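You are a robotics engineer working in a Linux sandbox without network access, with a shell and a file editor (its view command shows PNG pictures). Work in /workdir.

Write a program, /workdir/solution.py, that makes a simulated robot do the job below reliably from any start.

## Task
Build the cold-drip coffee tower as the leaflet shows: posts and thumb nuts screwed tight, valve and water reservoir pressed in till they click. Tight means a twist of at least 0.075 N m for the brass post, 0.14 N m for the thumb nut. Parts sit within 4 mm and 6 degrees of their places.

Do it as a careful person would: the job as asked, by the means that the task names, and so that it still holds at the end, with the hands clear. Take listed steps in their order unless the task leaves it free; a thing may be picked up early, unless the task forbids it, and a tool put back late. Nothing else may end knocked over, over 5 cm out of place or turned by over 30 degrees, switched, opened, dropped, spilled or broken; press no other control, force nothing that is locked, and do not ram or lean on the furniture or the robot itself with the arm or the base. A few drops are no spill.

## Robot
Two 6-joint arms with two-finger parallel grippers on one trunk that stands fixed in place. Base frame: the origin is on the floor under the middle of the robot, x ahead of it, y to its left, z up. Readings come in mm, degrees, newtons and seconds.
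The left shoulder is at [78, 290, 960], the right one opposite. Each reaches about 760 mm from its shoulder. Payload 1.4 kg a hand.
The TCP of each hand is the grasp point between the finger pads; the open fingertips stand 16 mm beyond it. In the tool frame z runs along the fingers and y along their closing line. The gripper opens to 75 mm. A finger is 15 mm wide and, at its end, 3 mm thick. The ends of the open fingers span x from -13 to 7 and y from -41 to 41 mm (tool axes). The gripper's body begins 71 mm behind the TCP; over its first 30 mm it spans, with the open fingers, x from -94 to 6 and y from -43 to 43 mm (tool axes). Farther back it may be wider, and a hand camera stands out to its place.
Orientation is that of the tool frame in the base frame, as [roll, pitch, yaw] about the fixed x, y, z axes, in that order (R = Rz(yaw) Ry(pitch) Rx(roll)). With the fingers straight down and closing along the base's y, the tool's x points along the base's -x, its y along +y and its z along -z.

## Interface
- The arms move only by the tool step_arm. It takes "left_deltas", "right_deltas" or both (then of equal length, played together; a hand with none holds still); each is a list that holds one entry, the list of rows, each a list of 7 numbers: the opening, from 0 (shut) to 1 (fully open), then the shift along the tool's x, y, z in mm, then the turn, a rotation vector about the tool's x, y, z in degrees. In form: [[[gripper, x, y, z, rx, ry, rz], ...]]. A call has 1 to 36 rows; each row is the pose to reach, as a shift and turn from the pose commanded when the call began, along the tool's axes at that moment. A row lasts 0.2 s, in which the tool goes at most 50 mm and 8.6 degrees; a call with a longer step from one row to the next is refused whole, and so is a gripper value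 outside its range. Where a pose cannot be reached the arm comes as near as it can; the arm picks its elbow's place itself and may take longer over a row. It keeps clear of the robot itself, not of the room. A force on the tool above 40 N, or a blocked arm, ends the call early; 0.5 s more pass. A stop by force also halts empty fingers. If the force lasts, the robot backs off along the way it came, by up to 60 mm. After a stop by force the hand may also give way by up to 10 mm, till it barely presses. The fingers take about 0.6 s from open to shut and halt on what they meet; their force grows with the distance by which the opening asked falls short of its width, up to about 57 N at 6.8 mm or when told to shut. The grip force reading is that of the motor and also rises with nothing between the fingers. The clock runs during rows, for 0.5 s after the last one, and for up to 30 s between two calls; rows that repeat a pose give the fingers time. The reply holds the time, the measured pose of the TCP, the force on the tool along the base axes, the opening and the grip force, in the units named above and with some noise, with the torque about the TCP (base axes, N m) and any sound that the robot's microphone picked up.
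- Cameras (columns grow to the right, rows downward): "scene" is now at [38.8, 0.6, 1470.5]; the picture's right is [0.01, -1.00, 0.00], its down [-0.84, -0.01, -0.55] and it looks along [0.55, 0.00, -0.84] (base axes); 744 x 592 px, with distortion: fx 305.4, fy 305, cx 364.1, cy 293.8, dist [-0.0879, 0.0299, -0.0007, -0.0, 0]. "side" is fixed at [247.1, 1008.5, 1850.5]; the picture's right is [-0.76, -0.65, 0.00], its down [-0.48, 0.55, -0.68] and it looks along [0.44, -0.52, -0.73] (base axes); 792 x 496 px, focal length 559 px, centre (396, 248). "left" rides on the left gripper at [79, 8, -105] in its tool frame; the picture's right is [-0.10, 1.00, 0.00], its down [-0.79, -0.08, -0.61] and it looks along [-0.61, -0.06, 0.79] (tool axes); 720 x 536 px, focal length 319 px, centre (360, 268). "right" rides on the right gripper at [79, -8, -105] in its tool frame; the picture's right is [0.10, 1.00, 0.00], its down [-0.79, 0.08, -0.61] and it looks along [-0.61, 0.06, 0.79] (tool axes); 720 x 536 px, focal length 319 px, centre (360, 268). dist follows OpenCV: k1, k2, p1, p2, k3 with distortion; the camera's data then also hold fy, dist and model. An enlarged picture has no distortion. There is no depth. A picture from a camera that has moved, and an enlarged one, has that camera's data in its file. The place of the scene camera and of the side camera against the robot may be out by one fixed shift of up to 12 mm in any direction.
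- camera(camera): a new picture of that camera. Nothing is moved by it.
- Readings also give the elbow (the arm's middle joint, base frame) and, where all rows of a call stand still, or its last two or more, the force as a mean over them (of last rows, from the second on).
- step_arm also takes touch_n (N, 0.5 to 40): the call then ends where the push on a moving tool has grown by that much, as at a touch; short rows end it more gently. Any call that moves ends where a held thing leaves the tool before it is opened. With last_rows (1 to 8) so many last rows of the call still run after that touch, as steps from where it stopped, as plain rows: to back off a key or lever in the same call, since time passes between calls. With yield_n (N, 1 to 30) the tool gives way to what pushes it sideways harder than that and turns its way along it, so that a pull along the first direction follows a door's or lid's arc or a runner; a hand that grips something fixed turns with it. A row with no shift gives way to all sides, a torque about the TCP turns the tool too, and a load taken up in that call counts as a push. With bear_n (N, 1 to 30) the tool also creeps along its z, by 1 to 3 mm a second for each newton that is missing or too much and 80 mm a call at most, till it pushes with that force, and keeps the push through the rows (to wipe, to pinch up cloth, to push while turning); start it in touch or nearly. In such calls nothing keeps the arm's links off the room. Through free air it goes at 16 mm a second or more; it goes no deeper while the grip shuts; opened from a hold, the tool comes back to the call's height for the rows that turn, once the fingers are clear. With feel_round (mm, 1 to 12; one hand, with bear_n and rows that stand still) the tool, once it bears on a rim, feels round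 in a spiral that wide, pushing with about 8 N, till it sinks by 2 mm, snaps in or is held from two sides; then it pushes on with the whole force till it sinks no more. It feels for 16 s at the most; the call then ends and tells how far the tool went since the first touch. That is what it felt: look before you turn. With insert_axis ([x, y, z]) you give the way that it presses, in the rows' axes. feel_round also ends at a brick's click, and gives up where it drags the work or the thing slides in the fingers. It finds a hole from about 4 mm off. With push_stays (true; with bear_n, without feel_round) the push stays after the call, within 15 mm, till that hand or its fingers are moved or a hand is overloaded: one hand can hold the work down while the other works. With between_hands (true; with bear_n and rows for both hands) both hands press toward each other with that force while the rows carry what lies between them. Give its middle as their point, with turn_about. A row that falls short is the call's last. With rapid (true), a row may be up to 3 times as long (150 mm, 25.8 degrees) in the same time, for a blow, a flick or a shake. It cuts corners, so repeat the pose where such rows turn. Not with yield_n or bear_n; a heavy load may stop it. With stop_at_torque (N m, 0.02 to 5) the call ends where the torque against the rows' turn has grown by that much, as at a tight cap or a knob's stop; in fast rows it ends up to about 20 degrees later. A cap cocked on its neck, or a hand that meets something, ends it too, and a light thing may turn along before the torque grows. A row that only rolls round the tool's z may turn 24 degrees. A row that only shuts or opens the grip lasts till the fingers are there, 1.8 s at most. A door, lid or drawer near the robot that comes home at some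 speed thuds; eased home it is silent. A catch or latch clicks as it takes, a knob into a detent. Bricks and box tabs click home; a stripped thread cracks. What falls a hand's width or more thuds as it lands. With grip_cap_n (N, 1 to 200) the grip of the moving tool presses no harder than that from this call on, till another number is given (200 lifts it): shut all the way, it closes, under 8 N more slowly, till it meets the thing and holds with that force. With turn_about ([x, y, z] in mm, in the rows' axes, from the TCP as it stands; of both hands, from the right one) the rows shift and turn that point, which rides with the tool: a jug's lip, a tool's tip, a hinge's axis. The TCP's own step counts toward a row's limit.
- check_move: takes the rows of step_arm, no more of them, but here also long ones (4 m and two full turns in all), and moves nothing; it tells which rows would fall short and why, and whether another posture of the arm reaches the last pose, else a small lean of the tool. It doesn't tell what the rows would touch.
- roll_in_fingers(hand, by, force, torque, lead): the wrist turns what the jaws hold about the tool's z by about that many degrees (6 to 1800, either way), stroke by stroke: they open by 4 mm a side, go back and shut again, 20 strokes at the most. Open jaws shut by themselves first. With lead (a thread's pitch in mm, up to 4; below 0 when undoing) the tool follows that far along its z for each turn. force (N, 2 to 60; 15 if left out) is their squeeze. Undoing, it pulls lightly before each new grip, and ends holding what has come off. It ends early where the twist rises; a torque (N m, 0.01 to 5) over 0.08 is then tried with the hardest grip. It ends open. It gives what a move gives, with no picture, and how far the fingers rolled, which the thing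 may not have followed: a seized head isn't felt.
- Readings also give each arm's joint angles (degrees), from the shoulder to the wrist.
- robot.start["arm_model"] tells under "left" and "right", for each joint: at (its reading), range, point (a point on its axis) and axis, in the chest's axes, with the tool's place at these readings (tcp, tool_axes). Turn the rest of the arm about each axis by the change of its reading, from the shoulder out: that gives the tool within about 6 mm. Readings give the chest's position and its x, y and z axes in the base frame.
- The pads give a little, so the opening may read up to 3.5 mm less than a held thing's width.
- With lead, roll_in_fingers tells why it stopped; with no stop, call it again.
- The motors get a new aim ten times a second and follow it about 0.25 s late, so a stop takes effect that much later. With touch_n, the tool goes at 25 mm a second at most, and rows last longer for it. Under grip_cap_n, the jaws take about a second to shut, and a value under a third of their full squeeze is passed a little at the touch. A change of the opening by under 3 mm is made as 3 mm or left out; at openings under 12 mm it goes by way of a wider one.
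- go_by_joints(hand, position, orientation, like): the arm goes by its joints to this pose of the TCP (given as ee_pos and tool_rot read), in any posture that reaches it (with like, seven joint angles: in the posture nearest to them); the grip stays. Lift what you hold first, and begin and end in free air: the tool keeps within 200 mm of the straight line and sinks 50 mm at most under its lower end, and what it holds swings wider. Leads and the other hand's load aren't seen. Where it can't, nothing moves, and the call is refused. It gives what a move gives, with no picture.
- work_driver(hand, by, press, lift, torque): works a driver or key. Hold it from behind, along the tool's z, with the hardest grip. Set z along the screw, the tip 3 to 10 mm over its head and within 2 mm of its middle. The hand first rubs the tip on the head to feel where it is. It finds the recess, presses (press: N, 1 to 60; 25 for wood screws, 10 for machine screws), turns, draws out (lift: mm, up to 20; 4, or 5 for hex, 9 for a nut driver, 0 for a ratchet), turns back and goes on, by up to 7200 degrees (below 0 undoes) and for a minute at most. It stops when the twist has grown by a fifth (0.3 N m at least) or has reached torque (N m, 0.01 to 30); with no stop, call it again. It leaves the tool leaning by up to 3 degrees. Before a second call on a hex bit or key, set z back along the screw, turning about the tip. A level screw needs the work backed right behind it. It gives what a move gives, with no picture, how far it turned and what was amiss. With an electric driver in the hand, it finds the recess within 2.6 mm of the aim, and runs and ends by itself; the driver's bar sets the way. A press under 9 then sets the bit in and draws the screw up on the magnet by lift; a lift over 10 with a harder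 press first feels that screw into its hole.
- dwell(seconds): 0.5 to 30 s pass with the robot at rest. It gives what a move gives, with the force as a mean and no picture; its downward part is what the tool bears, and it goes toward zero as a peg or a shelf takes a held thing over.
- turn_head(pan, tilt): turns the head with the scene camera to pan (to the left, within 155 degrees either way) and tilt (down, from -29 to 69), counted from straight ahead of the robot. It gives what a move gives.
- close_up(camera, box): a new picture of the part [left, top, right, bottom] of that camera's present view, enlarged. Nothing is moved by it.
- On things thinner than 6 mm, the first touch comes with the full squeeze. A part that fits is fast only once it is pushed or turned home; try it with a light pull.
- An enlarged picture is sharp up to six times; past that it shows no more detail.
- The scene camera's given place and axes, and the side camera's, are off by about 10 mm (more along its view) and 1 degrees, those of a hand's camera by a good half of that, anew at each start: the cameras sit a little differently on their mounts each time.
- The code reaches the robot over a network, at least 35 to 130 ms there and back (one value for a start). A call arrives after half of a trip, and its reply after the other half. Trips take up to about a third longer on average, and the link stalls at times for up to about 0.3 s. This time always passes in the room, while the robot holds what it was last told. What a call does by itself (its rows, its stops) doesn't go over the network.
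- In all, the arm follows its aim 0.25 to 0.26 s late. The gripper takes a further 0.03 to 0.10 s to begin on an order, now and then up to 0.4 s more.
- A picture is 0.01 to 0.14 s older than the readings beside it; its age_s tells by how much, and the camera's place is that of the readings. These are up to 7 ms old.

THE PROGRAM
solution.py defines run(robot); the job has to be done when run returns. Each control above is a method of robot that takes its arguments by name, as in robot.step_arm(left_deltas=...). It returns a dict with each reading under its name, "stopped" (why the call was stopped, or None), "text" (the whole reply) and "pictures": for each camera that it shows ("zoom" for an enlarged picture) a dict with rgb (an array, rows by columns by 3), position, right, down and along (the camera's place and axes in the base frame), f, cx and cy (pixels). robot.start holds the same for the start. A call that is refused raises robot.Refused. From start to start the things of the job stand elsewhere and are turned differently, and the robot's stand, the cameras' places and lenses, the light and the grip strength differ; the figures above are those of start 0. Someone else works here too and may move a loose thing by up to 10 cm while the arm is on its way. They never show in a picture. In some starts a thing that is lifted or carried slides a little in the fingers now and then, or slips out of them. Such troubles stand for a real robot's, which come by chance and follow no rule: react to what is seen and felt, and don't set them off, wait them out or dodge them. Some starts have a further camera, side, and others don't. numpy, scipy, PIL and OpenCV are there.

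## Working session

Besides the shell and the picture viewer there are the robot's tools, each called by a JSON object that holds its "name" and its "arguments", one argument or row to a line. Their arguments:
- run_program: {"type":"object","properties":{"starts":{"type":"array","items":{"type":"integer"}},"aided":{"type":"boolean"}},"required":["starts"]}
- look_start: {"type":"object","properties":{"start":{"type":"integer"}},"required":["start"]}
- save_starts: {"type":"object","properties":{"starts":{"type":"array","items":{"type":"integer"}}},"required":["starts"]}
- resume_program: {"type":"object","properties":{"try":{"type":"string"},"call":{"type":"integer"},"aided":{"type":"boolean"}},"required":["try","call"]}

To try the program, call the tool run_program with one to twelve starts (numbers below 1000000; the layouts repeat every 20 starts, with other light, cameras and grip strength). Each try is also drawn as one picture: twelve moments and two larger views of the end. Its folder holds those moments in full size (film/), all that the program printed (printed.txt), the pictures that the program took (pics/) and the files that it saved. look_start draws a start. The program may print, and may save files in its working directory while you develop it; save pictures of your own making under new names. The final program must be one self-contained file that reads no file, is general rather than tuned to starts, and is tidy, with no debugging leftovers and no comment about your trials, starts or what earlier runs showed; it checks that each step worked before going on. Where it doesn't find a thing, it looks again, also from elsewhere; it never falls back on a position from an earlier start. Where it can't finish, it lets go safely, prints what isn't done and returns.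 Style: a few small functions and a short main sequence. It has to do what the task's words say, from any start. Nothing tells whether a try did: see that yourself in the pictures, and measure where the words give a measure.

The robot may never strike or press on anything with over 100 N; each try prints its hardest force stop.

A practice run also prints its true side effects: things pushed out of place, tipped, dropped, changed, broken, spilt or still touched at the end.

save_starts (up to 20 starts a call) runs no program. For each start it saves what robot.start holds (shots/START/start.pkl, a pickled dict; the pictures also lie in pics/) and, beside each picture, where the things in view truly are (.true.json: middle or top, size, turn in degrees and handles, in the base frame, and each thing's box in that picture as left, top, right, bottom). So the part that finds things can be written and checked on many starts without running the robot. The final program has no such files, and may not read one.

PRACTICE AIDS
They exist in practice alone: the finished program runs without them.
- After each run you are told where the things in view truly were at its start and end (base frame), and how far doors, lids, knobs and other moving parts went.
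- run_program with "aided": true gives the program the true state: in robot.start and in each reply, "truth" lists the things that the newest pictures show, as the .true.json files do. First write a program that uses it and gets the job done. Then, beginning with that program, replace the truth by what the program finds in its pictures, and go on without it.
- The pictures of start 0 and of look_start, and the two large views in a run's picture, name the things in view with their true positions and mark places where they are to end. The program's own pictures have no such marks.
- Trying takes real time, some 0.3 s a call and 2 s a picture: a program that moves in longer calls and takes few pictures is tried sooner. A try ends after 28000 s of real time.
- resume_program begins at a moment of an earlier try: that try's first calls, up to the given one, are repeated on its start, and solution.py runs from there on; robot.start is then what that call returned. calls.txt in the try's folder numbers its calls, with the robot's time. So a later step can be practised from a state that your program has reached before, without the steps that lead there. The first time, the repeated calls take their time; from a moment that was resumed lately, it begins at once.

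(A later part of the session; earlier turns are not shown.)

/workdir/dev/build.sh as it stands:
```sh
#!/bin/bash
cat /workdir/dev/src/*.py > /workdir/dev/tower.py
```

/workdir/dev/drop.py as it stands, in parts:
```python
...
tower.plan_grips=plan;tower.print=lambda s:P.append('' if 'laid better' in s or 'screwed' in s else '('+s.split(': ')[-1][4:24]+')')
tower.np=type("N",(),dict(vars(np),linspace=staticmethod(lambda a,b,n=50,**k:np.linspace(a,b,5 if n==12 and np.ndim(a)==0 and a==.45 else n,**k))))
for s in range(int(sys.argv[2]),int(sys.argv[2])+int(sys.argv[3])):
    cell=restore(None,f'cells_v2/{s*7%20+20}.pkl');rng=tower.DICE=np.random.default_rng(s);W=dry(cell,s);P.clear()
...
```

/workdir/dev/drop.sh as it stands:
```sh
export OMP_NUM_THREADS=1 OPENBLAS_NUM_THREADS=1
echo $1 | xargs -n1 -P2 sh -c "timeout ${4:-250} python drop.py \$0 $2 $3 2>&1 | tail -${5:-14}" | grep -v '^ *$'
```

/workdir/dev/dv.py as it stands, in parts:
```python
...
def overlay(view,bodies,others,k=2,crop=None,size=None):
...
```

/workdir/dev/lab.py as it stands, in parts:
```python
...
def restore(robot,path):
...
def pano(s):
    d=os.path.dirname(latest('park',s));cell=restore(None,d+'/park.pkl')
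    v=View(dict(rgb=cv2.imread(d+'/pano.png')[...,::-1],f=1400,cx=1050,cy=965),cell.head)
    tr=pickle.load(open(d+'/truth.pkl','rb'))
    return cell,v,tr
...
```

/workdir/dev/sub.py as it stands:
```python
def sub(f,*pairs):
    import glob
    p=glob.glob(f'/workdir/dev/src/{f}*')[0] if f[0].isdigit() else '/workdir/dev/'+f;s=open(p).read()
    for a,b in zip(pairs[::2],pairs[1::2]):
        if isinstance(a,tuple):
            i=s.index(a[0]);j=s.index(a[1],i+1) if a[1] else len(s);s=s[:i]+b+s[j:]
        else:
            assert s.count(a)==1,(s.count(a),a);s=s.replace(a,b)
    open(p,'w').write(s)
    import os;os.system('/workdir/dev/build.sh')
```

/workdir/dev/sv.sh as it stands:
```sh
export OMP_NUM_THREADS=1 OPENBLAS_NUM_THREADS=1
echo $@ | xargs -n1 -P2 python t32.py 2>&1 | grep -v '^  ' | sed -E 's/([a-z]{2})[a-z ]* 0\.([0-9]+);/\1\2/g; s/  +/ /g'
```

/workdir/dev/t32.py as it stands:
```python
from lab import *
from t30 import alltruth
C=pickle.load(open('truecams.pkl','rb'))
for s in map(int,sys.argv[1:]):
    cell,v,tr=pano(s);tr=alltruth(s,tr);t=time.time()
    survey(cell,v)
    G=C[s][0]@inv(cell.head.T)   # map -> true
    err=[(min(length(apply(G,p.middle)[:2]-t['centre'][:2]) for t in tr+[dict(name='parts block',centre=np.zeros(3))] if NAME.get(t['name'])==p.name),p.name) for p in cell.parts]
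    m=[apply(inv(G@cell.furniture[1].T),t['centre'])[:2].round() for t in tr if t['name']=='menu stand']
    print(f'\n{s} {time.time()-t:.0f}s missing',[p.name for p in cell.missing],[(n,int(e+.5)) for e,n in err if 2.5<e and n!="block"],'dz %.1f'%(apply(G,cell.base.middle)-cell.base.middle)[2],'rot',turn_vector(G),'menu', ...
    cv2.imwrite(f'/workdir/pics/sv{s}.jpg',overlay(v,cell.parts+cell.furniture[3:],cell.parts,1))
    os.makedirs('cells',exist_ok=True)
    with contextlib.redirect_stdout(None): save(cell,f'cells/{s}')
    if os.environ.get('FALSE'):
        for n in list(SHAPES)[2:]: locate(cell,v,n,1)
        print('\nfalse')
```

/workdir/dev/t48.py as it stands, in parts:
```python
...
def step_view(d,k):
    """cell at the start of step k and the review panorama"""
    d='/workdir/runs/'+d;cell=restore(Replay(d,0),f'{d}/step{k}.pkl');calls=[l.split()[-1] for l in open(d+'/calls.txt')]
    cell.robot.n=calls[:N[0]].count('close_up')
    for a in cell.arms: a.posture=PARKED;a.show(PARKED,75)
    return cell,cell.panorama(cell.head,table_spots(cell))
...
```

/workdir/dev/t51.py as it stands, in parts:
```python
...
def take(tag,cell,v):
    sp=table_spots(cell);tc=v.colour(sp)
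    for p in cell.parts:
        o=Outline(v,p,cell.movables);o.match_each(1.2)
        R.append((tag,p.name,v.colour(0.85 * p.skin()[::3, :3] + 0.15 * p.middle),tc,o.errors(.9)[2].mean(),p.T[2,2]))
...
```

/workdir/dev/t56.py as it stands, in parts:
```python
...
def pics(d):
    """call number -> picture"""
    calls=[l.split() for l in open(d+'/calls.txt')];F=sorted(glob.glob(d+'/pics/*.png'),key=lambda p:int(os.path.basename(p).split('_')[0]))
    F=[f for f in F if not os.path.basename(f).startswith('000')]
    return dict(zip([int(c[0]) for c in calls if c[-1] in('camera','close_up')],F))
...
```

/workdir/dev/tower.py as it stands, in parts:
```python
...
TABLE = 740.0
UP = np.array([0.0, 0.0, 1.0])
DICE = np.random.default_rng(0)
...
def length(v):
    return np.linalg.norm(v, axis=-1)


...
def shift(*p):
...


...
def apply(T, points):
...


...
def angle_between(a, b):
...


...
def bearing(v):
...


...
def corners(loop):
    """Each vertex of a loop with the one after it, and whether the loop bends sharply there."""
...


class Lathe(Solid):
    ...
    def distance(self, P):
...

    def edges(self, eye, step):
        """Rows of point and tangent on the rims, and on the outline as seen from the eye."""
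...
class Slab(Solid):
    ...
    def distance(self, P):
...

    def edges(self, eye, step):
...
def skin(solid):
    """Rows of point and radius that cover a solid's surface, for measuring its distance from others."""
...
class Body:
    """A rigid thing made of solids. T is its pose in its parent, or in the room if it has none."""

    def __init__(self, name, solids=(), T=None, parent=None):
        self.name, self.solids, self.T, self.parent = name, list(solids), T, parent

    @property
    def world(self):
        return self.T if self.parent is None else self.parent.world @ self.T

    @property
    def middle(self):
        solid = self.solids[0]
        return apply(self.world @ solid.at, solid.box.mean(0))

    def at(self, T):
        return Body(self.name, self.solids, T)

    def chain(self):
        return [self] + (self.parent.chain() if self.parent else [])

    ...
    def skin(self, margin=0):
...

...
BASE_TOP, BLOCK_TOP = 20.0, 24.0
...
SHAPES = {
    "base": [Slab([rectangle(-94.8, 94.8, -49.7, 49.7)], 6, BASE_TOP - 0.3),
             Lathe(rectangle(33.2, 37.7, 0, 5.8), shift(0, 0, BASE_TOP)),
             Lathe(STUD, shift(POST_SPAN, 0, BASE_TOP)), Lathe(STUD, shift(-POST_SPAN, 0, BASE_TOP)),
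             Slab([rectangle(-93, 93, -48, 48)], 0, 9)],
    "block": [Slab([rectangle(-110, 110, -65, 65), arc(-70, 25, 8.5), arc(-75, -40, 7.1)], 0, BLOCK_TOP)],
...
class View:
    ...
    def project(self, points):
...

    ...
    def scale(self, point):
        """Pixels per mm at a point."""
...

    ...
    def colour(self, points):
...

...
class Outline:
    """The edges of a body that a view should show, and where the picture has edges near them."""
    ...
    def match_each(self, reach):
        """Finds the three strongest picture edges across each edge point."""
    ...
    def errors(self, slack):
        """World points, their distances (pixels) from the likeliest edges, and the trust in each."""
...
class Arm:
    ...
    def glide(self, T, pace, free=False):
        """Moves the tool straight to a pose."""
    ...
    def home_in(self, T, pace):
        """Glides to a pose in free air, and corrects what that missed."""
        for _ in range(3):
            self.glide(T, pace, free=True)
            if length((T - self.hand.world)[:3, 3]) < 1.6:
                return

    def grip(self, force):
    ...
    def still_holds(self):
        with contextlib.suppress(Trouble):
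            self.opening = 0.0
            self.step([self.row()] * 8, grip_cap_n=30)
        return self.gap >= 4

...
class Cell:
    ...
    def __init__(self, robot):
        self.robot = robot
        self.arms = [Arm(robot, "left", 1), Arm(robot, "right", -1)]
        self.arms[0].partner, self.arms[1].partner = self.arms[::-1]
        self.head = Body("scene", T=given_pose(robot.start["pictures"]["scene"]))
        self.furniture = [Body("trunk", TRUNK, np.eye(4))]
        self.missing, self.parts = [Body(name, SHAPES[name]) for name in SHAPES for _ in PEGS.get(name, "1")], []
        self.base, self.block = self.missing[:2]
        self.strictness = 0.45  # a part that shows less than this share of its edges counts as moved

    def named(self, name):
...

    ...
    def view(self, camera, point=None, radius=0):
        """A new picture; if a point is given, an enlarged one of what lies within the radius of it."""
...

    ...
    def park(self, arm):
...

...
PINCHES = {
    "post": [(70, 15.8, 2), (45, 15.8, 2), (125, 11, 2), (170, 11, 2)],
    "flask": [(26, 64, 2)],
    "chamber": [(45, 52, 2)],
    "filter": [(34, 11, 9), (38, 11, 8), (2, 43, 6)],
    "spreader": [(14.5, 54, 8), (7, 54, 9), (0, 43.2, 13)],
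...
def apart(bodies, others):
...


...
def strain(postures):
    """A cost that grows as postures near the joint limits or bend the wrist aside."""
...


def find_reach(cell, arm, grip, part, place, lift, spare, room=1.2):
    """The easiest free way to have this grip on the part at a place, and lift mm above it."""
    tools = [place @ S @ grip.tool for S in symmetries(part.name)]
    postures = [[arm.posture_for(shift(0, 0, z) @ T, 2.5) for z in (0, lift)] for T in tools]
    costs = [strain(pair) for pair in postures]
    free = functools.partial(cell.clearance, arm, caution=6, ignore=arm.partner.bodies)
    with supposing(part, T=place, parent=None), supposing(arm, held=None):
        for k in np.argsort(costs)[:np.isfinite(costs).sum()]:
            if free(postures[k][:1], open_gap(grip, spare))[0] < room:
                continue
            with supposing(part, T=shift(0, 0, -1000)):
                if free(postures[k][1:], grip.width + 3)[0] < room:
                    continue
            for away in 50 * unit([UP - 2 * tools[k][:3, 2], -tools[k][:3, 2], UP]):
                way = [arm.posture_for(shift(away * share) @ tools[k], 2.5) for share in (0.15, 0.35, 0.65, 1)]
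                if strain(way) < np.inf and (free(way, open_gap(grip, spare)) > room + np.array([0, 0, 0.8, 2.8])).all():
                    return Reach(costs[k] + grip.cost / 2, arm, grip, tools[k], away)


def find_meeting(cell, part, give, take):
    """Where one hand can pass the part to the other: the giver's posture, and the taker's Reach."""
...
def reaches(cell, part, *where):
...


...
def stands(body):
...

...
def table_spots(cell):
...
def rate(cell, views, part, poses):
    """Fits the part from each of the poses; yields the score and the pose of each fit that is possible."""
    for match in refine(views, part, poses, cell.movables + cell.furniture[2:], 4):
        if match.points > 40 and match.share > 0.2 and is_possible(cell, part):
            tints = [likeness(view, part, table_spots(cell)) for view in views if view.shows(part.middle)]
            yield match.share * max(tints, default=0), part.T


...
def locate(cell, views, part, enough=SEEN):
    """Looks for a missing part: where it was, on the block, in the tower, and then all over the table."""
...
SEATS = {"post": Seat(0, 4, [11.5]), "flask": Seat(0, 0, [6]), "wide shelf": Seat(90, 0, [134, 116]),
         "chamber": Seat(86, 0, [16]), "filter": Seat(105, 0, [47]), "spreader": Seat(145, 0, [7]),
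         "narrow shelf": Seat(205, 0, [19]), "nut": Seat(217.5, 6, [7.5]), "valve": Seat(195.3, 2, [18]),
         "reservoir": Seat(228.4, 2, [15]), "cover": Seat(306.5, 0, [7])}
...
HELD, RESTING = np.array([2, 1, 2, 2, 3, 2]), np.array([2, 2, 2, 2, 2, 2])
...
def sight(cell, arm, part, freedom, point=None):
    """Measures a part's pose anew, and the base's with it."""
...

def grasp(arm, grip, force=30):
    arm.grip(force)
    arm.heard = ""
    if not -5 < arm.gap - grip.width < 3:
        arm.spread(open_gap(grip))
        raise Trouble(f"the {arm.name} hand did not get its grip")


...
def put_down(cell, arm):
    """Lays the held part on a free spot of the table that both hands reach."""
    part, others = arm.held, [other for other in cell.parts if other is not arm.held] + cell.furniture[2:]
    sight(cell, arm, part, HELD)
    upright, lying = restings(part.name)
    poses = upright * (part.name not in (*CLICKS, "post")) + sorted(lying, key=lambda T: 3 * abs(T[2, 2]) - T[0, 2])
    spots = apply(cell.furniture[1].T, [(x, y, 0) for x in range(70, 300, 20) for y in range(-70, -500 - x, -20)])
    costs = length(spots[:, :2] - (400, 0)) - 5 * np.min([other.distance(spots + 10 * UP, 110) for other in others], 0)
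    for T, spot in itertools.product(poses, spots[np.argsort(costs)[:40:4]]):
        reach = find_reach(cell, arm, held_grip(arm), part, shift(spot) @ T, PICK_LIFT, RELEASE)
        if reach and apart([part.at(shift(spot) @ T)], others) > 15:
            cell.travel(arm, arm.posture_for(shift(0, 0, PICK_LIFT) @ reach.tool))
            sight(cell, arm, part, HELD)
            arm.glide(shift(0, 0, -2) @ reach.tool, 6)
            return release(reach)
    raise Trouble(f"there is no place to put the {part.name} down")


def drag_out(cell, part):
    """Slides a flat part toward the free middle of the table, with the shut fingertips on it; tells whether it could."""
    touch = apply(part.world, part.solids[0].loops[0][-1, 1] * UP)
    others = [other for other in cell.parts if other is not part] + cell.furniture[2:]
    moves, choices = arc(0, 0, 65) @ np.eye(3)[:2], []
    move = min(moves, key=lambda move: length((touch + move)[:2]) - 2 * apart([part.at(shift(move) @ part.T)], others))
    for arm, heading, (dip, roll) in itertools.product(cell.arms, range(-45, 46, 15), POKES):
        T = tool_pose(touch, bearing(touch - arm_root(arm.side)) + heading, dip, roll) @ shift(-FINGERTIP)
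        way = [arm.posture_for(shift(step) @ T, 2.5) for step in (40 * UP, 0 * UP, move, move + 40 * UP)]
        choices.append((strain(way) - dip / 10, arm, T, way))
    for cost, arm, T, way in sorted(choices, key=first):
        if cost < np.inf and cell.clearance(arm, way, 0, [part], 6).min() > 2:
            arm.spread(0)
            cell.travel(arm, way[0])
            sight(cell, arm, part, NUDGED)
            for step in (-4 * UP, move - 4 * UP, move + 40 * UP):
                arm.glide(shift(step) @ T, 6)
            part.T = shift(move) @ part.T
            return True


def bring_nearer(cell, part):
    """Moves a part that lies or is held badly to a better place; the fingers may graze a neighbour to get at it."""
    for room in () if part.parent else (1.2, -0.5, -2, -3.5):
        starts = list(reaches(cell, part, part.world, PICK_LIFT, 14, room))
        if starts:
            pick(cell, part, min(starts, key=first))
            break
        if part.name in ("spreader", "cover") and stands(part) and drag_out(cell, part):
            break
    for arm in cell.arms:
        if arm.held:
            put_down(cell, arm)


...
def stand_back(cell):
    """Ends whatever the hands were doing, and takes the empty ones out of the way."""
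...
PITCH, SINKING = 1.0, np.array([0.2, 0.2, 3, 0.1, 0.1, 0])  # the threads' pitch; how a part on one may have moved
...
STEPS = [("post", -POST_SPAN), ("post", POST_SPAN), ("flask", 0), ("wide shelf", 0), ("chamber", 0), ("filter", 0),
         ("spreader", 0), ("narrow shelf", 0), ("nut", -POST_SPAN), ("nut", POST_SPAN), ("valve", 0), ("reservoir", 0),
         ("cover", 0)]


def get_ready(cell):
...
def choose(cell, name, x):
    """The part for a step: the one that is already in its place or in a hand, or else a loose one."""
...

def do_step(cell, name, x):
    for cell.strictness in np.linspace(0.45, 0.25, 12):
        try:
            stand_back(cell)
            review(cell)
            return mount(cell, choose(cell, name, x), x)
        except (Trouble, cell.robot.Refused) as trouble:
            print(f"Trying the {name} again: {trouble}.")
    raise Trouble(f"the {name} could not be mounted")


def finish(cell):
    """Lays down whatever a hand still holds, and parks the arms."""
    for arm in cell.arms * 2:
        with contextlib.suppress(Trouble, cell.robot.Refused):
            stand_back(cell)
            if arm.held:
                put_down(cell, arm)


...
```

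```bash
cd /workdir/dev; export OMP_NUM_THREADS=1 OPENBLAS_NUM_THREADS=1; python - <<'E'
from sub import sub
sub('45','''        self.strictness = 0.45  # a part that shows less than this share of its edges counts as moved
''','''        self.attempt = 0  # how often the present step has gone wrong
''','''    @property
    def movables(self):''','''    @property
    def strictness(self):
        """A part that shows less than this share of its edges counts as moved."""
        return 0.45 - 0.018 * self.attempt

    @property
    def movables(self):''')
sub('50','''    costs = [strain(pair) for pair in postures]
''','''    whim = max(cell.attempt - 1, 0)  # so that a way that keeps failing gives place to others
    costs = [strain(pair) for pair in postures] + whim * (DICE.random(len(tools)) + 4 * DICE.random())
''')
sub('90','''    for cell.strictness in np.linspace(0.45, 0.25, 12):
        try:
            stand_back(cell)
''','''    for cell.attempt in range(ATTEMPTS):
        try:
            stand_back(cell)
            if cell.attempt % 4 == 3:
                empty_hands(cell)
''','''def do_step(''','''def empty_hands(cell):
    for arm in cell.arms:
        if arm.held:
            put_down(cell, arm)
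            cell.park(arm)


def do_step(''','''         ("cover", 0)]
''','''         ("cover", 0)]
ATTEMPTS = 14
''','''    for arm in cell.arms * 2:
        with contextlib.suppress(Trouble, cell.robot.Refused):
            stand_back(cell)
            if arm.held:
                put_down(cell, arm)
''','''    for _ in range(3):
        with contextlib.suppress(Trouble, cell.robot.Refused):
            stand_back(cell)
            empty_hands(cell)
''')
sub('70','''cell.furniture[2:]
    sight(cell, arm, part, HELD)
    upright''','''cell.furniture[2:]
    glance(cell, arm, part, HELD)
    upright''','''            sight(cell, arm, part, HELD)
            arm.glide(shift(0, 0, -2)''','''            glance(cell, arm, part, HELD)
            arm.glide(shift(0, 0, -2)''','''def grasp(''','''def glance(cell, arm, part, freedom):
    """Like sight, but goes on with what was known where the part does not show well."""
    with contextlib.suppress(Trouble):
        sight(cell, arm, part, freedom)


def grasp(''','''    """Slides a flat part toward the free middle of the table, with the shut fingertips on it; tells whether it could."""
    touch = apply(part.world, part.solids[0].loops[0][-1, 1] * UP)
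''','''    """Slides a low part toward the free middle of the table, with the shut fingertips on it; tells whether it could."""
    column = part.middle + np.outer(np.arange(20, -10, -0.5), UP)
    touch = column[np.argmax(part.distance(column) < 0.3)]
''','''if part.name in ("spreader", "cover") and stands(part) and drag_out(cell, part):''','''flat = part.name in ("spreader", "cover") and abs(part.T[2, 2]) > 0.99
        if (flat or room < -3 and part.name in PINCHES and part.middle[2] < TABLE + 20) and drag_out(cell, part):''')
sub('80','''        with contextlib.suppress(Trouble):
                sight(cell, arm, part, SINKING)
''','''        glance(cell, arm, part, SINKING)
''')
sub('drop.py',('tower.np=','for s in range'),'tower.ATTEMPTS=6\n')
E
grep -n "glance(cell, arm, part, SINKING)" -B2 -A2 tower.py; (timeout 500 python drop.py post 0 1; timeout 100 python drop.py valve 2 1)& (timeout 200 python drop.py nut 1 1;  timeout 200 python drop.py spreader 0 1); wait
```

```text
1925-        if len(twists) % 7 == 0:
1926-            arm.spread(open_gap(sweep.grip))
1927:            glance(cell, arm, part, SINKING)
1928-            arm.spread(shut)
1929-
post 17s t98RL+(hands cannot meet at)+RL
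valve 9s t57R+(oom for the right ar)+R+(oom for the right ar)+R+(oom for the right ar)+R
nut 41s t90++L
spreader 19s t180+LR
```

```bash
cd /workdir/dev; export OMP_NUM_THREADS=1 OPENBLAS_NUM_THREADS=1; python - <<'E'
from sub import sub
sub('70','meeting = find_meeting(cell, part, give, take)\n','meeting = next(filter(None, (find_meeting(cell, part, give, take) for _ in range(4))), None)\n')
E
cat > t58.py <<'E'
from lab import *
tiles=[]
for s,n in ((29,'reservoir'),(25,'valve'),(36,'reservoir')):
  for d in ('cells_v2','cells'):
    cell=restore(None,f'{d}/{s}.pkl');p=cell.named(n)[0]
    for name,x in STEPS:
        if name==n: break
        b=choose(cell,name,x);b.parent=cell.base;b.T=shift(x,0,BASE_TOP+SEATS[name].height)
    print(s,d,p.middle,round(bearing(p.T[:,2])),round(angle_between(p.T[:3,2],UP)),[(b.name,round(apart([p],[b]))) for b in cell.parts+cell.furniture[2:] if b is not p and apart([p],[b])<40],[len(list(reaches(cell,p,p.world,35,14,r))) for r in (1.2,-.5,-2,-3.5,-5)])
  _,v,_=pano(s);v.camera=cell.head;u=v.project(p.middle).astype(int);tiles.append(overlay(v,[p],[],1)[u[1]-230:u[1]+230,u[0]-240:u[0]+240])
cv2.imwrite('/tmp/a.png',np.hstack(tiles))
E
python t58.py
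```

```text
29 cells_v2 [ 343.91 -246.84  769.01] -17 89 [] [31, 36, 36, 39, 41]
29 cells [755.41  -6.28 768.96] -93 90 [('leaflet', -1)] [0, 0, 0, 0, 0]
25 cells_v2 [642.83 -86.85 755.8 ] -125 90 [('block', 4), ('leaflet', 19)] [0, 0, 1, 3, 5]
25 cells [643.46 -87.04 755.79] -125 90 [('block', 4), ('leaflet', 19)] [0, 0, 1, 3, 5]
36 cells_v2 [317.75 108.15 768.78] 67 90 [] [65, 67, 67, 67, 67]
36 cells [ 657.11 -142.72  768.96] 77 87 [('base', 16), ('leaflet', 23), ('leaflet', -1)] [0, 3, 5, 8, 10]
```

View /tmp/a.png

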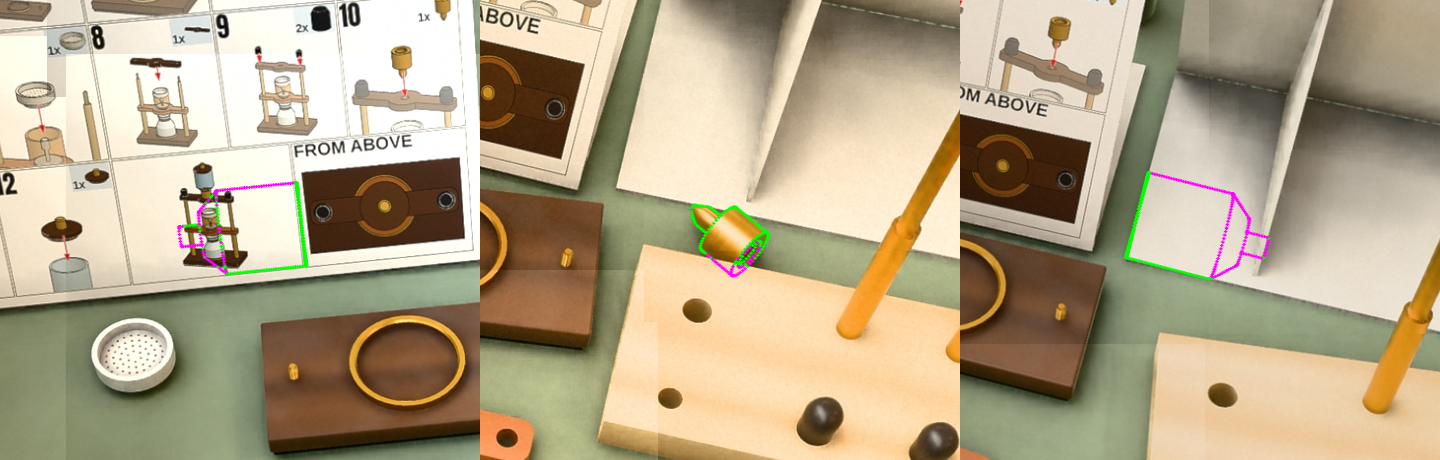

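```bash
cd /workdir/dev; export OMP_NUM_THREADS=1 OPENBLAS_NUM_THREADS=1; python - <<'E'
from sub import sub
sub('30','''    def gradient(self, points):''','''    def tally(self):
        """How many edge points were expected, and how many found; those that fall together count once."""
        weights = 1 / cKDTree(self.pixels).query_ball_point(self.pixels, 0.9 * self.step * self.scale, return_length=True)
        return np.array([len(self), weights.sum(), weights @ self.errors(0.9)[2]])

    def gradient(self, points):''','''        rows = body.edges(eye, max(3.5 / view.scale(body.middle), 1.0 + self.extent / 110))
''','''        self.step = max(3.5 / view.scale(body.middle), 1.0 + self.extent / 110)
        rows = body.edges(eye, self.step)
''',('    trust = {b: np.concatenate','\n\ndef agreement'),'''    sums = {b: sum((o.tally() for o in outlines if o.body is b), np.zeros(3)) for _, b in sightings}
    return {b: Match(int(points), found / max(expected, 1)) for b, (points, expected, found) in sums.items()}
''','0.9 * self.step','1.2 * self.step')
sub('10','import ConvexHull','import ConvexHull, cKDTree')
E
cat > t59.py <<'E'
"""true scores, old and new share"""
from t48 import *
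R=collections.defaultdict(list)
def take(tag,cell,v):
    for p in cell.parts:
        o=Outline(v,p,cell.movables);o.match_each(1.2);t=o.tally()
        R[p.name].append((o.errors(.9)[2].mean(),t[2]/t[1]))
for s in range(20,40):
    c0,v,_=pano(s);cell=restore(None,f'cells_v2/{s}.pkl');v.camera=cell.head;take(s,cell,v)
    c3=restore(None,f'cells/{s}.pkl')
    for p in c3.parts:
        if min([length(p.middle-b.middle) for b in cell.named(p.name)]+[99])>20:
            v.camera=c3.head;o=Outline(v,p,[]);o.match_each(1.2);t=o.tally();sp=table_spots(c3);print('false',s,p.name,'%.2f %.2f'%(o.errors(.9)[2].mean(),t[2]/t[1]),v.colour(0.85 * p.skin()[::3, :3] + 0.15 * p.middle) - v.colour(sp))
for d in '031_start52 030_start45 030_start44 031_start51 031_start55 028_start41 028_start53 028_start54 033_start70 033_start73'.split():
    take(int(d[-2:]),*step_view(d,6))
for n,X in R.items(): X=np.array(X);print(f'{n:13}',np.sort(X[:,0])[:4],np.median(X[:,0]).round(2),np.sort(X[:,1])[:4],np.median(X[:,1]).round(2))
E
sed -i 's/    for p in cell.parts:$/    for p in [p for p in cell.parts if p.parent is None]:/' t59.py; python t59.py 2>&1 | tail -22
```

```text
false 23 nut 0.60 0.59 [ 1.51  7.8  -5.87]
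false 23 nut 0.64 0.59 [-26.06  12.77   0.18]
false 29 reservoir 0.64 0.50 [16.13  6.79 -7.38]
false 34 nut 0.60 0.55 [-3.48  2.54 -3.22]
false 34 valve 0.61 0.60 [ 7.54  2.89 25.89]
false 36 reservoir 0.54 0.33 [33.26  6.39 -8.43]
Traceback (most recent call last):
  File "/workdir/dev/t59.py", line 15, in <module>
    take(int(d[-2:]),*step_view(d,6))
                      ~~~~~~~~~^^^^^
  File "/workdir/dev/t48.py", line 13, in step_view
    d='/workdir/runs/'+d;cell=restore(Replay(d,0),f'{d}/step{k}.pkl');calls=[l.split()[-1] for l in open(d+'/calls.txt')]
                              ~~~~~~~^^^^^^^^^^^^^^^^^^^^^^^^^^^^^^^^
  File "/workdir/dev/lab.py", line 29, in restore
    S=pickle.load(open(path,'rb'));robot=robot or Fake()
                  ~~~~^^^^^^^^^^^
FileNotFoundError: [Errno 2] No such file or directory: '/workdir/runs/033_start70/step6.pkl'
```

```bash
cd /workdir/dev; export OMP_NUM_THREADS=1 OPENBLAS_NUM_THREADS=1; sed -i 's/ 033_start70//' t59.py; python t59.py 2>&1 | tail -13
```

```text
base          [0.63 0.64 0.68 0.71] 0.75 [0.64 0.64 0.7  0.72] 0.75
block         [0.83 0.84 0.85 0.86] 0.9 [0.86 0.87 0.88 0.88] 0.91
wide shelf    [0.9  0.9  0.91 0.91] 0.92 [0.92 0.92 0.92 0.93] 0.93
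narrow shelf  [0.87 0.89 0.89 0.89] 0.92 [0.89 0.89 0.9  0.9 ] 0.93
post          [0.75 0.77 0.78 0.79] 0.83 [0.77 0.78 0.8  0.81] 0.86
flask         [0.61 0.64 0.64 0.65] 0.68 [0.6  0.65 0.66 0.66] 0.69
chamber       [0.63 0.71 0.72 0.74] 0.8 [0.66 0.73 0.73 0.76] 0.83
filter        [0.67 0.68 0.69 0.71] 0.74 [0.71 0.71 0.74 0.75] 0.77
spreader      [0.78 0.82 0.82 0.83] 0.87 [0.77 0.83 0.83 0.83] 0.88
nut           [0.54 0.57 0.57 0.57] 0.63 [0.47 0.48 0.49 0.49] 0.54
valve         [0.51 0.66 0.72 0.73] 0.84 [0.32 0.66 0.72 0.74] 0.87
reservoir     [0.52 0.58 0.58 0.6 ] 0.73 [0.27 0.49 0.54 0.55] 0.74
cover         [0.76 0.76 0.77 0.77] 0.82 [0.77 0.77 0.78 0.79] 0.84
```

```bash
cd /workdir/dev; R=../runs/033_start73; grep -n "LOOK" $R/moves.txt | awk -F'[: ]' '$2>1085 && $2<1150' | sed -E 's/\[[-0-9. ]+\]//g' | cut -c1-140 | head -12; cat ba.py | head -40
```

```text
914:1089 LOOK 0.79 ['scene'] | base 454,0.78   | block 329,0.90   | nut 83,0.66   | nut 79,0.66   | valve 194,0.90   | reservoir 294,0.73   
917:1092 LOOK 0.73 ['right', 'scene'] right  0.49 | base 163,0.74   | nut 168,0.68  
927:1104 LOOK 0.77 ['right', 'scene', 'left'] left  0.39 right  0.18 | base 45,0.96   | nut 149,0.81  
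930:1109 LOOK 0.77 ['right', 'scene', 'left'] left  0.05 right  0.06 | base 59,0.92   | nut 147,0.81  
935:1115 LOOK 0.72 ['right', 'scene', 'left'] left  0.51 right  0.09 | base 78,0.77   | nut 136,0.72  
940:1121 LOOK 0.69 ['right', 'scene', 'left'] left  0.12 right  0.12 | base 34,0.84   | nut 136,0.76  
944:1126 LOOK 0.71 ['right', 'scene', 'left'] left  0.08 right  0.31 | base 25,0.97   | nut 247,0.67  
952:1134 LOOK 0.78 ['right', 'scene'] right  0.39 | base 675,0.75  
959:1142 LOOK 0.74 ['left', 'scene'] left  0.68 | base 25,0.88   | nut 194,0.67  
963:1147 LOOK 0.73 ['left', 'scene'] left  0.48 | base 0,0.00   | nut 95,0.69  
from dv import *
import tower
def fields(name,P):
    """list of (key, displacement Nx3) for local points P"""
    S=SHAPES[name];own=np.argmin([np.abs(s.distance(apply(inv(s.at),P)))-(.15 if isinstance(s,Lathe) else 0) for s in S],0);out=[]
    for si,s in enumerate(S):
        Q=apply(inv(s.at),P);m=(own==si)[:,None]*1.
        if isinstance(s,Lathe):
            L=s.loops[0];rz=np.c_[length(Q[:,:2]),Q[:,2]];rad=unit(Q*[1,1,0])
            A,Bb=L,np.roll(L,-1,0);t=np.clip(((rz[:,None]-A)*(Bb-A)).sum(2)/((Bb-A)**2).sum(1),0,1)
            d=length(rz[:,None]-(A+t[...,None]*(Bb-A)));k=d.argmin(1);t=t[np.arange(len(k)),k]
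            for j in range(len(L)):
                w=((k==j)*(1-t)+(k==(j-1)%len(L))*t)[:,None]*m
                out+=[((name,(2 if si==3 else si),'r',L[j,0]),w*rad),((name,(2 if si==3 else si),'z',L[j,1]),w*UP)]
            if si>=2: out.append(((name,2,'span',0),m*[np.sign(s.at[0,3]),0,0]))
        else:
            z0,z1=s.box[:,2];w=((Q[:,2]-z0)/(z1-z0))[:,None]
            out+=[((name,si,'z',z1),m*w*UP),((name,si,'z',z0),m*(1-w)*UP)]
            rest=m.copy()
            for li,l in enumerate(s.loops[1:]):
                c=(l.max(0)+l.min(0))/2;r=np.ptp(l[:,0])/2;h=m*(length(Q[:,:2]-c)<r+1)[:,None];rest-=h
                out+=[((name,f'hole{li}','r',round(r,2)),h*unit(np.c_[Q[:,:2]-c,0*Q[:,0]])),((name,f'hole{li}','x',round(c[0],1)),h*[1,0,0]),((name,f'hole{li}','y',round(c[1],1)),h*[0,1,0])]
            X,Y=s.box[1,:2]
            out.append(((name,si,'x',X),rest*(abs(Q[:,:1])>X-(9 if 'shelf' in name else .1))*np.sign(Q[:,:1])*[1,0,0]))
            if 'shelf' in name:
                disc=(length(Q[:,:2])<Y+.1)[:,None]
                out+=[((name,si,'disc',round(Y)),rest*disc*unit(Q*[1,1,0])),((name,si,'hw',15),rest*~disc*np.sign(Q[:,1:2])*[0,1,0])]
            else: out.append(((name,si,'y',Y),rest*(abs(Q[:,1:2])>Y-.1)*np.sign(Q[:,1:2])*[0,1,0]))
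    return out
if __name__=='__main__':
  keys={};HS=np.zeros((400,400));bS=np.zeros(400)
  for run in BLOCKS:
    D,_=load(run);out,Bs,camT=pickle.load(open(f'cal_{run}.pkl','rb'))
    B=[Body(n,SHAPES[n],T) for n,T in Bs];cam=Body('cam',T=camT)
    V=[(View(pic(d),cam),B) for d in D if d['tag'] in NAME]
    U={cam:Unknown(cam,[10,10,10,1,1,1])}
    for b in B: U[b]=Unknown(b,[.7,.7,.1,.1,.1,.7] if b.T[2,2]>.5 else [1,1,.3,.1,.1,5],b.middle)
    for o in out:
        GR=gripper(o['C']@inv(o['mount']),75);hand=GR[0];c=Body('c',T=o['mount'],parent=hand);o['c']=c
        V.append((View(pic(D[o['i']]),c),B+GR));U[hand]=Unknown(hand,[5,5,5,1,1,1])
```

```bash
cd /workdir/dev; R=../runs/033_start73; python - <<'E'
import cv2,numpy as np
R='/workdir/runs/033_start73/'
from t56 import pics
P=pics(R[:-1])
ims=[cv2.imread(R+f) for f in ('v1092r0.jpg','v1142l0.jpg','v1126l2.jpg','v1092s1.jpg')]
cv2.imwrite('/tmp/a.png',np.hstack([cv2.resize((255*(i[h-95:h+95,w-65:w+65]/255.)**.6).astype(np.uint8),None,fx=2.8,fy=2.8,interpolation=cv2.INTER_CUBIC) for i,(w,h) in zip(ims,((360,215),(360,215),(360,268),(372,296)))]))
E
```

```text
(no output)
```

View /tmp/a.png

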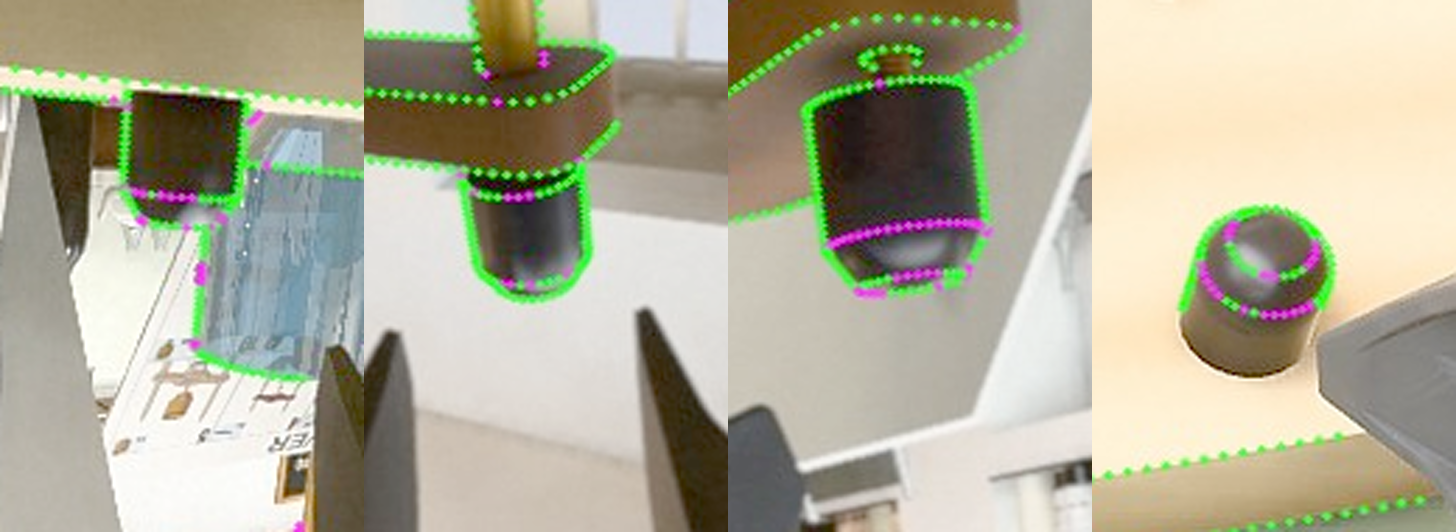

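```bash
cd /workdir/dev; export OMP_NUM_THREADS=1 OPENBLAS_NUM_THREADS=1; python - <<'E'
from sub import sub
sub('20',('def corners(loop):','class Lathe'),'''def corners(loop):
    """Each vertex of a loop, with the side that leads to it and the one that leaves it."""
    return zip(loop, loop - np.roll(loop, 1, 0), np.roll(loop, -1, 0) - loop)


''','''runs anticlockwise."""

    def __init__(self, profile, at=np.eye(4)):
        super().__init__([profile], at)
''','''runs anticlockwise. Bends under crease look smooth."""

    def __init__(self, profile, at=np.eye(4), crease=32):
        super().__init__([profile], at)
        self.crease = crease
''',('        for (r, z), (r2, z2), sharp in corners','                for sign in (-1, 1) if abs'),'''        for (r, z), leading, leaving in corners(self.loops[0]):
            r2, z2 = leaving + (r, z)
            a = np.linspace(0, 2 * np.pi, max(10, int(6.3 * r / step)) * (r > 1), endpoint=False)
            if angle_between(leading, leaving) < self.crease:
                outward, upward = eye[0] * np.cos(a) + eye[1] * np.sin(a) - r, eye[2] - z
                a = a[np.prod([side[1] * outward - side[0] * upward for side in (leading, leaving)], 0) < 0]
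            rows.append(np.c_[r * np.cos(a), r * np.sin(a), z + 0 * a, -np.sin(a), np.cos(a), 0 * a])
            if z2 != z and max(r, r2) > 1:
                cosine = (r + (r2 - r) / (z2 - z) * (eye[2] - z)) / max(length(eye[:2]), 1e-6)
''','for p, _, sharp in corners(loop) if sharp]','for p, *sides in corners(loop) if angle_between(*sides) > 32]')
sub('25','(7.2, 23.1), (0, 23.1)])]','(7.2, 23.1), (0, 23.1)], crease=60)]')
E
python t59.py 2>&1 | tail -19
```

```text
false 23 nut 0.60 0.61 [ 1.51  7.8  -5.87]
false 23 nut 0.65 0.60 [-26.06  12.77   0.18]
false 29 reservoir 0.64 0.50 [16.13  6.79 -7.38]
false 34 nut 0.60 0.55 [-3.48  2.54 -3.22]
false 34 valve 0.61 0.60 [ 7.54  2.89 25.89]
false 36 reservoir 0.54 0.33 [33.26  6.39 -8.43]
base          [0.63 0.64 0.68 0.71] 0.75 [0.64 0.64 0.7  0.72] 0.75
block         [0.83 0.84 0.85 0.86] 0.9 [0.86 0.87 0.88 0.88] 0.91
wide shelf    [0.9  0.9  0.91 0.91] 0.92 [0.92 0.92 0.92 0.93] 0.93
narrow shelf  [0.87 0.89 0.89 0.89] 0.92 [0.89 0.89 0.9  0.9 ] 0.93
post          [0.75 0.77 0.78 0.79] 0.83 [0.77 0.78 0.8  0.81] 0.86
flask         [0.61 0.65 0.65 0.66] 0.69 [0.62 0.66 0.66 0.68] 0.7
chamber       [0.63 0.71 0.72 0.74] 0.8 [0.66 0.73 0.73 0.76] 0.83
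filter        [0.67 0.68 0.69 0.71] 0.74 [0.71 0.71 0.74 0.75] 0.77
spreader      [0.78 0.82 0.82 0.83] 0.87 [0.77 0.83 0.83 0.83] 0.88
nut           [0.68 0.69 0.69 0.71] 0.8 [0.68 0.68 0.71 0.73] 0.79
valve         [0.51 0.66 0.72 0.73] 0.84 [0.32 0.66 0.72 0.74] 0.87
reservoir     [0.52 0.58 0.58 0.6 ] 0.73 [0.27 0.49 0.54 0.55] 0.74
cover         [0.76 0.76 0.77 0.77] 0.82 [0.77 0.77 0.78 0.79] 0.84
```

```bash
cd /workdir/dev; python - <<'E'
from sub import sub
sub('t32.py',"        for n in list(SHAPES)[2:]: locate(cell,v,n,1)\n        print('\\nfalse')","        print('FALSE',end=' ')\n        for n in list(SHAPES)[4:]: locate(cell,[v],Body(n,SHAPES[n]),1)\n        print()")
E
cp tower.py tower_v4.py
(FALSE=1 nice -n 19 bash sv.sh 23 29 32 34 36 25 > sv_false.txt; nice -n 19 bash sv.sh 20 21 22 24 26 27 28 30 31 33 35 37 38 39 > sv_all.txt) 2>&1 &
sleep 1
```

```text
(no output)
```

{"name": "run_program", "arguments": {
  "starts": [70,63,65],
  "aided": true
}}

```text
start 70: the program ran to its end; ended at 1890 s after 1077 calls; force stops 0; side effects: dt nut1 is still touched; picture: runs/034_start70/film.png
truly, at the start (base frame, mm): drip tower base middle [640.0, -126.0, 755.0], turned -103.0 degrees; wide-holed shelf middle [502.0, -95.0, 746.0], turned -87.0 degrees; narrow-holed shelf middle [391.0, -98.0, 746.0], turned 80.0 degrees; coffee flask middle [698.0, 103.0, 777.0], turned -93.0 degrees; amber brewing chamber middle [576.0, 163.0, 773.0], turned 67.0 degrees; steel filter middle [431.0, -290.0, 759.0], turned -96.0 degrees; drip spreader middle [485.0, 62.0, 749.0], turned 157.0 degrees; reservoir cover middle [408.0, 124.0, 754.0], turned 0.0 degrees; brass post middle [573.0, -420.0, 876.0], turned -92.0 degrees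; thumb nut middle [499.0, -407.0, 776.0], turned -92.0 degrees; brass post middle [571.0, -485.0, 876.0], turned -92.0 degrees; thumb nut middle [496.0, -472.0, 776.0], turned -92.0 degrees; drip valve middle [362.0, -293.0, 756.0], turned 31.0 degrees; water reservoir middle [513.0, -235.0, 769.0], turned -99.0 degrees; parts block middle [539.0, -398.0, 757.0], turned -92.0 degrees; menu stand middle [507.0, 449.0, 1006.0], turned -108.0 degrees
truly, at the end (base frame, mm): drip tower base middle [640.0, -125.0, 755.0], turned -103.0 degrees; wide-holed shelf middle [640.0, -125.0, 856.0], turned -103.0 degrees; narrow-holed shelf middle [639.0, -126.0, 971.0], turned 77.0 degrees; coffee flask middle [641.0, -126.0, 797.0], turned 151.0 degrees; amber brewing chamber middle [640.0, -126.0, 879.0], turned 47.0 degrees; steel filter middle [638.0, -127.0, 885.0], turned -87.0 degrees; drip spreader middle [640.0, -126.0, 915.0], turned 137.0 degrees; reservoir cover middle [408.0, 124.0, 754.0], turned 0.0 degrees; brass post middle [657.0, -52.0, 872.0], turned -63.0 degrees; thumb nut middle [657.0, -52.0, 989.0], turned -135.0 degrees; brass post middle [623.0, -199.0, 872.0], turned -65.0 degrees; thumb nut middle [625.0, -363.0, 786.0], turned -102.0 degrees; drip valve middle [362.0, -293.0, 756.0], turned 31.0 degrees; water reservoir middle [513.0, -235.0, 769.0], turned -99.0 degrees; parts block middle [539.0, -398.0, 757.0], turned -92.0 degrees; leaflet middle [746.0, -491.0, 873.0], turned 80.0 degrees
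truly, parts that move: till espresso key slides from 0 (shut) to 4 (open) mm: -0 at the start, -0 to -0 on the way, -0 at the end
base 0.73; block 0.84; wide shelf 0.91; narrow shelf 0.9; post 0.91; post 0.89; flask 0.69; chamber 0.77; filter 0.73; spreader 0.87; nut 0.82; nut 0.79; valve 0.85; reservoir 0.7; cover 0.85; step0@54 w388 The post is screwed down, with a twist of 0.33 N m.
post [-75   0 872] | step1@213 w872 The post is screwed down, with a twist of 0.17 N m.
post [-76   0 872] post [ 75   1 872] | step2@354 w1228 Trying the flask again: the flask had to be laid better first.
flask 0.6; Trying the flask again: the flask had to be laid better first.
flask 0.62; flask [  0   2 797] | step3@474 w1560 wide shelf [  0   0 856] | step4@592 w1808 chamber [  0   1 879] | step5@645 w1907 filter [  2  -1 885] | step6@690 w1987 spreader [  0   1 915] | step7@733 w2056 narrow shelf [ -1   0 971] | step8@795 w2172 The nut is screwed down, with a twist of 0.30 N m.
nut [-75   0 989] | step9@929 w2981 [950] STOPPED stopped in row 6 (right hand): the held thing left the tool; the commanded pose is now the measured one
Trying the nut again: the right arm was stopped: stopped in row 6 (right hand): the held thing left the tool; the commanded pose is now the measured one.
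nut 0.4; nut 0.67; Trying the nut again: there is no place to put the nut down.
Trying the nut again: there is no place to put the nut down.
Trying the nut again: there is no place to put the nut down.
Trying the nut again: there is no place to put the nut down.
Trying the nut again: there is no place to put the nut down.
Trying the nut again: there is no place to put the nut down.
Trying the nut again: there is no place to put the nut down.
Trying the nut again: there is no place to put the nut down.
Trying the nut again: there is no place to put the nut down.
Trying the nut again: there is no place to put the nut down.
Trying the nut again: there is no place to put the nut down.
Trying the nut again: there is no place to put the nut down.
Trying the nut again: there is no place to put the nut down.
Stopping, as the nut could not be mounted. Not done: nut, valve, reservoir, cover.

start 63: the program ran to its end; ended at 1940 s after 1122 calls; force stops 0; side effects: none; picture: runs/034_start63/film.png
truly, at the start (base frame, mm): drip tower base middle [573.0, -63.0, 755.0], turned -120.0 degrees; wide-holed shelf middle [469.0, -2.0, 746.0], turned -120.0 degrees; narrow-holed shelf middle [403.0, 87.0, 746.0], turned 48.0 degrees; coffee flask middle [602.0, 84.0, 777.0], turned 151.0 degrees; amber brewing chamber middle [528.0, 119.0, 773.0], turned -124.0 degrees; steel filter middle [281.0, -91.0, 759.0], turned -95.0 degrees; drip spreader middle [460.0, 223.0, 749.0], turned 0.0 degrees; reservoir cover middle [708.0, 179.0, 754.0], turned -75.0 degrees; brass post middle [442.0, -284.0, 876.0], turned -120.0 degrees; thumb nut middle [382.0, -238.0, 776.0], turned -120.0 degrees; brass post middle [410.0, -340.0, 876.0], turned -120.0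 degrees; thumb nut middle [350.0, -294.0, 776.0], turned -120.0 degrees; drip valve middle [389.0, -115.0, 756.0], turned -156.0 degrees; water reservoir middle [414.0, 40.0, 771.0], turned 170.0 degrees; parts block middle [422.0, -249.0, 757.0], turned -120.0 degrees; leaflet middle [573.0, -424.0, 873.0], turned 60.0 degrees
truly, at the end (base frame, mm): drip tower base middle [573.0, -62.0, 755.0], turned -120.0 degrees; wide-holed shelf middle [573.0, -62.0, 856.0], turned -120.0 degrees; narrow-holed shelf middle [573.0, -62.0, 971.0], turned 60.0 degrees; coffee flask middle [574.0, -62.0, 797.0], turned -179.0 degrees; amber brewing chamber middle [573.0, -63.0, 879.0], turned -141.0 degrees; steel filter middle [572.0, -63.0, 885.0], turned -147.0 degrees; drip spreader middle [574.0, -63.0, 915.0], turned -27.0 degrees; reservoir cover middle [574.0, -61.0, 1081.0], turned 165.0 degrees; brass post middle [610.0, 3.0, 872.0], turned -85.0 degrees; thumb nut middle [610.0, 3.0, 989.0], turned -133.0 degrees; brass post middle [535.0, -127.0, 872.0], turned -94.0 degrees; thumb nut middle [535.0, -127.0, 989.0], turned -114.0 degrees; drip valve middle [573.0, -62.0, 979.0], turned 124.0 degrees; water reservoir middle [573.0, -62.0, 1031.0], turned 142.0 degrees
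base 0.7; block 0.68; wide shelf 0.85; narrow shelf 0.83; post 0.67; post 0.67; flask 0.64; chamber 0.76; filter 0.76; spreader 0.87; nut 0.8; nut 0.75; valve 0.86; reservoir 0.73; cover 0.79; step0@53 w384 The post is screwed down, with a twist of 0.29 N m.
post [-75   0 872] | step1@172 w751 The post is screwed down, with a twist of 0.31 N m.
post [-74   0 872] post [ 75   0 872] | step2@347 w1176 flask [  0   1 797] | step3@388 w1259 wide shelf [  1   0 856] | step4@477 w1448 chamber [  0  -1 879] | step5@520 w1526 filter [  3  -1 885] | step6@573 w1626 spreader [  2   1 915] | step7@613 w1706 Trying the narrow shelf again: the narrow shelf is not where it was expected.
Trying the narrow shelf again: the narrow shelf is not where it was expected.
narrow shelf [  1   0 971] | step8@704 w1881 The nut is screwed down, with a twist of 0.63 N m.
nut [-75   0 989] | step9@818 w2585 The nut is screwed down, with a twist of 0.36 N m.
nut [-75   0 989] nut [ 75   0 989] | step10@924 w3239 [999] heard snap
valve [  0   0 979] | step11@1002 w3443 [1055] heard snap
reservoir [   0    0 1031] | step12@1058 w3574 cover [  -1    0 1081] | The tower is built.

start 65: the program ran to its end; ended at 1886 s after 1067 calls; force stops 0; side effects: none; picture: runs/034_start65/film.png
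truly, at the start (base frame, mm): drip tower base middle [589.0, 80.0, 755.0], turned -85.0 degrees; wide-holed shelf middle [472.0, 92.0, 746.0], turned -91.0 degrees; narrow-holed shelf middle [339.0, -44.0, 746.0], turned 80.0 degrees; coffee flask middle [483.0, 391.0, 777.0], turned 88.0 degrees; amber brewing chamber middle [393.0, 361.0, 773.0], turned 83.0 degrees; steel filter middle [445.0, -35.0, 759.0], turned -92.0 degrees; drip spreader middle [521.0, 273.0, 749.0], turned 178.0 degrees; reservoir cover middle [448.0, 234.0, 754.0], turned 179.0 degrees; brass post middle [584.0, -168.0, 876.0], turned -91.0 degrees; thumb nut middle [510.0, -156.0, 776.0], turned -91.0 degrees; brass post middle [583.0, -233.0, 876.0], turned -91.0 degrees; thumb nut middle [508.0, -221.0, 776.0], turned -91.0 degrees; drip valve middle [645.0, -85.0, 756.0], turned 55.0 degrees; water reservoir middle [346.0, 165.0, 769.0], turned 142.0 degrees; parts block middle [550.0, -147.0, 757.0], turned -91.0 degrees
truly, at the end (base frame, mm): drip tower base middle [589.0, 81.0, 755.0], turned -85.0 degrees; wide-holed shelf middle [589.0, 81.0, 856.0], turned -85.0 degrees; narrow-holed shelf middle [589.0, 81.0, 971.0], turned 95.0 degrees; coffee flask middle [590.0, 80.0, 797.0], turned -16.0 degrees; amber brewing chamber middle [590.0, 81.0, 879.0], turned 45.0 degrees; steel filter middle [589.0, 81.0, 885.0], turned -74.0 degrees; drip spreader middle [590.0, 81.0, 915.0], turned 148.0 degrees; reservoir cover middle [589.0, 82.0, 1081.0], turned 69.0 degrees; brass post middle [582.0, 155.0, 872.0], turned -72.0 degrees; thumb nut middle [582.0, 155.0, 989.0], turned -81.0 degrees; brass post middle [595.0, 6.0, 872.0], turned -73.0 degrees; thumb nut middle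 [595.0, 6.0, 989.0], turned -85.0 degrees; drip valve middle [589.0, 81.0, 979.0], turned -141.0 degrees; water reservoir middle [589.0, 81.0, 1031.0], turned 176.0 degrees; menu stand middle [386.0, 664.0, 1006.0], turned -99.0 degrees
base 0.76; block 0.84; wide shelf 0.94; narrow shelf 0.93; post 0.91; post 0.91; flask 0.68; chamber 0.83; filter 0.77; spreader 0.81; nut 0.79; nut 0.77; valve 0.8; reservoir 0.8; cover 0.87; step0@48 w338 reservoir 0.58; The post is screwed down, with a twist of 0.15 N m.
post [-75   0 872] | step1@158 w726 The post is screwed down, with a twist of 0.20 N m.
post [-75   0 872] post [ 74   1 872] | step2@302 w1083 flask [  0   2 797] | step3@343 w1161 wide shelf [  0   0 856] | step4@428 w1338 [447] STOPPED stopped in row 5 (left hand): the held thing left the tool; the commanded pose is now the measured one
Trying the chamber again: the left arm was stopped: stopped in row 5 (left hand): the held thing left the tool; the commanded pose is now the measured one.
chamber 0.61; chamber [ -1   1 879] | step5@491 w1501 filter [ -1   0 885] | step6@536 w1577 spreader [ -2   2 915] | step7@575 w1657 narrow shelf [  0   0 971] | step8@636 w1797 The nut is screwed down, with a twist of 0.31 N m.
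nut [-74  -1 989] | step9@752 w2429 The nut is screwed down, with a twist of 0.30 N m.
nut [-75   1 989] nut [ 74   1 989] | step10@864 w3120 Trying the valve again: the valve had to be laid better first.
[947] heard snap
valve [  0   0 979] | step11@950 w3325 [1004] heard snap
reservoir [   0    0 1031] | step12@1007 w3465 cover [  -1    0 1081] | The tower is built.
```

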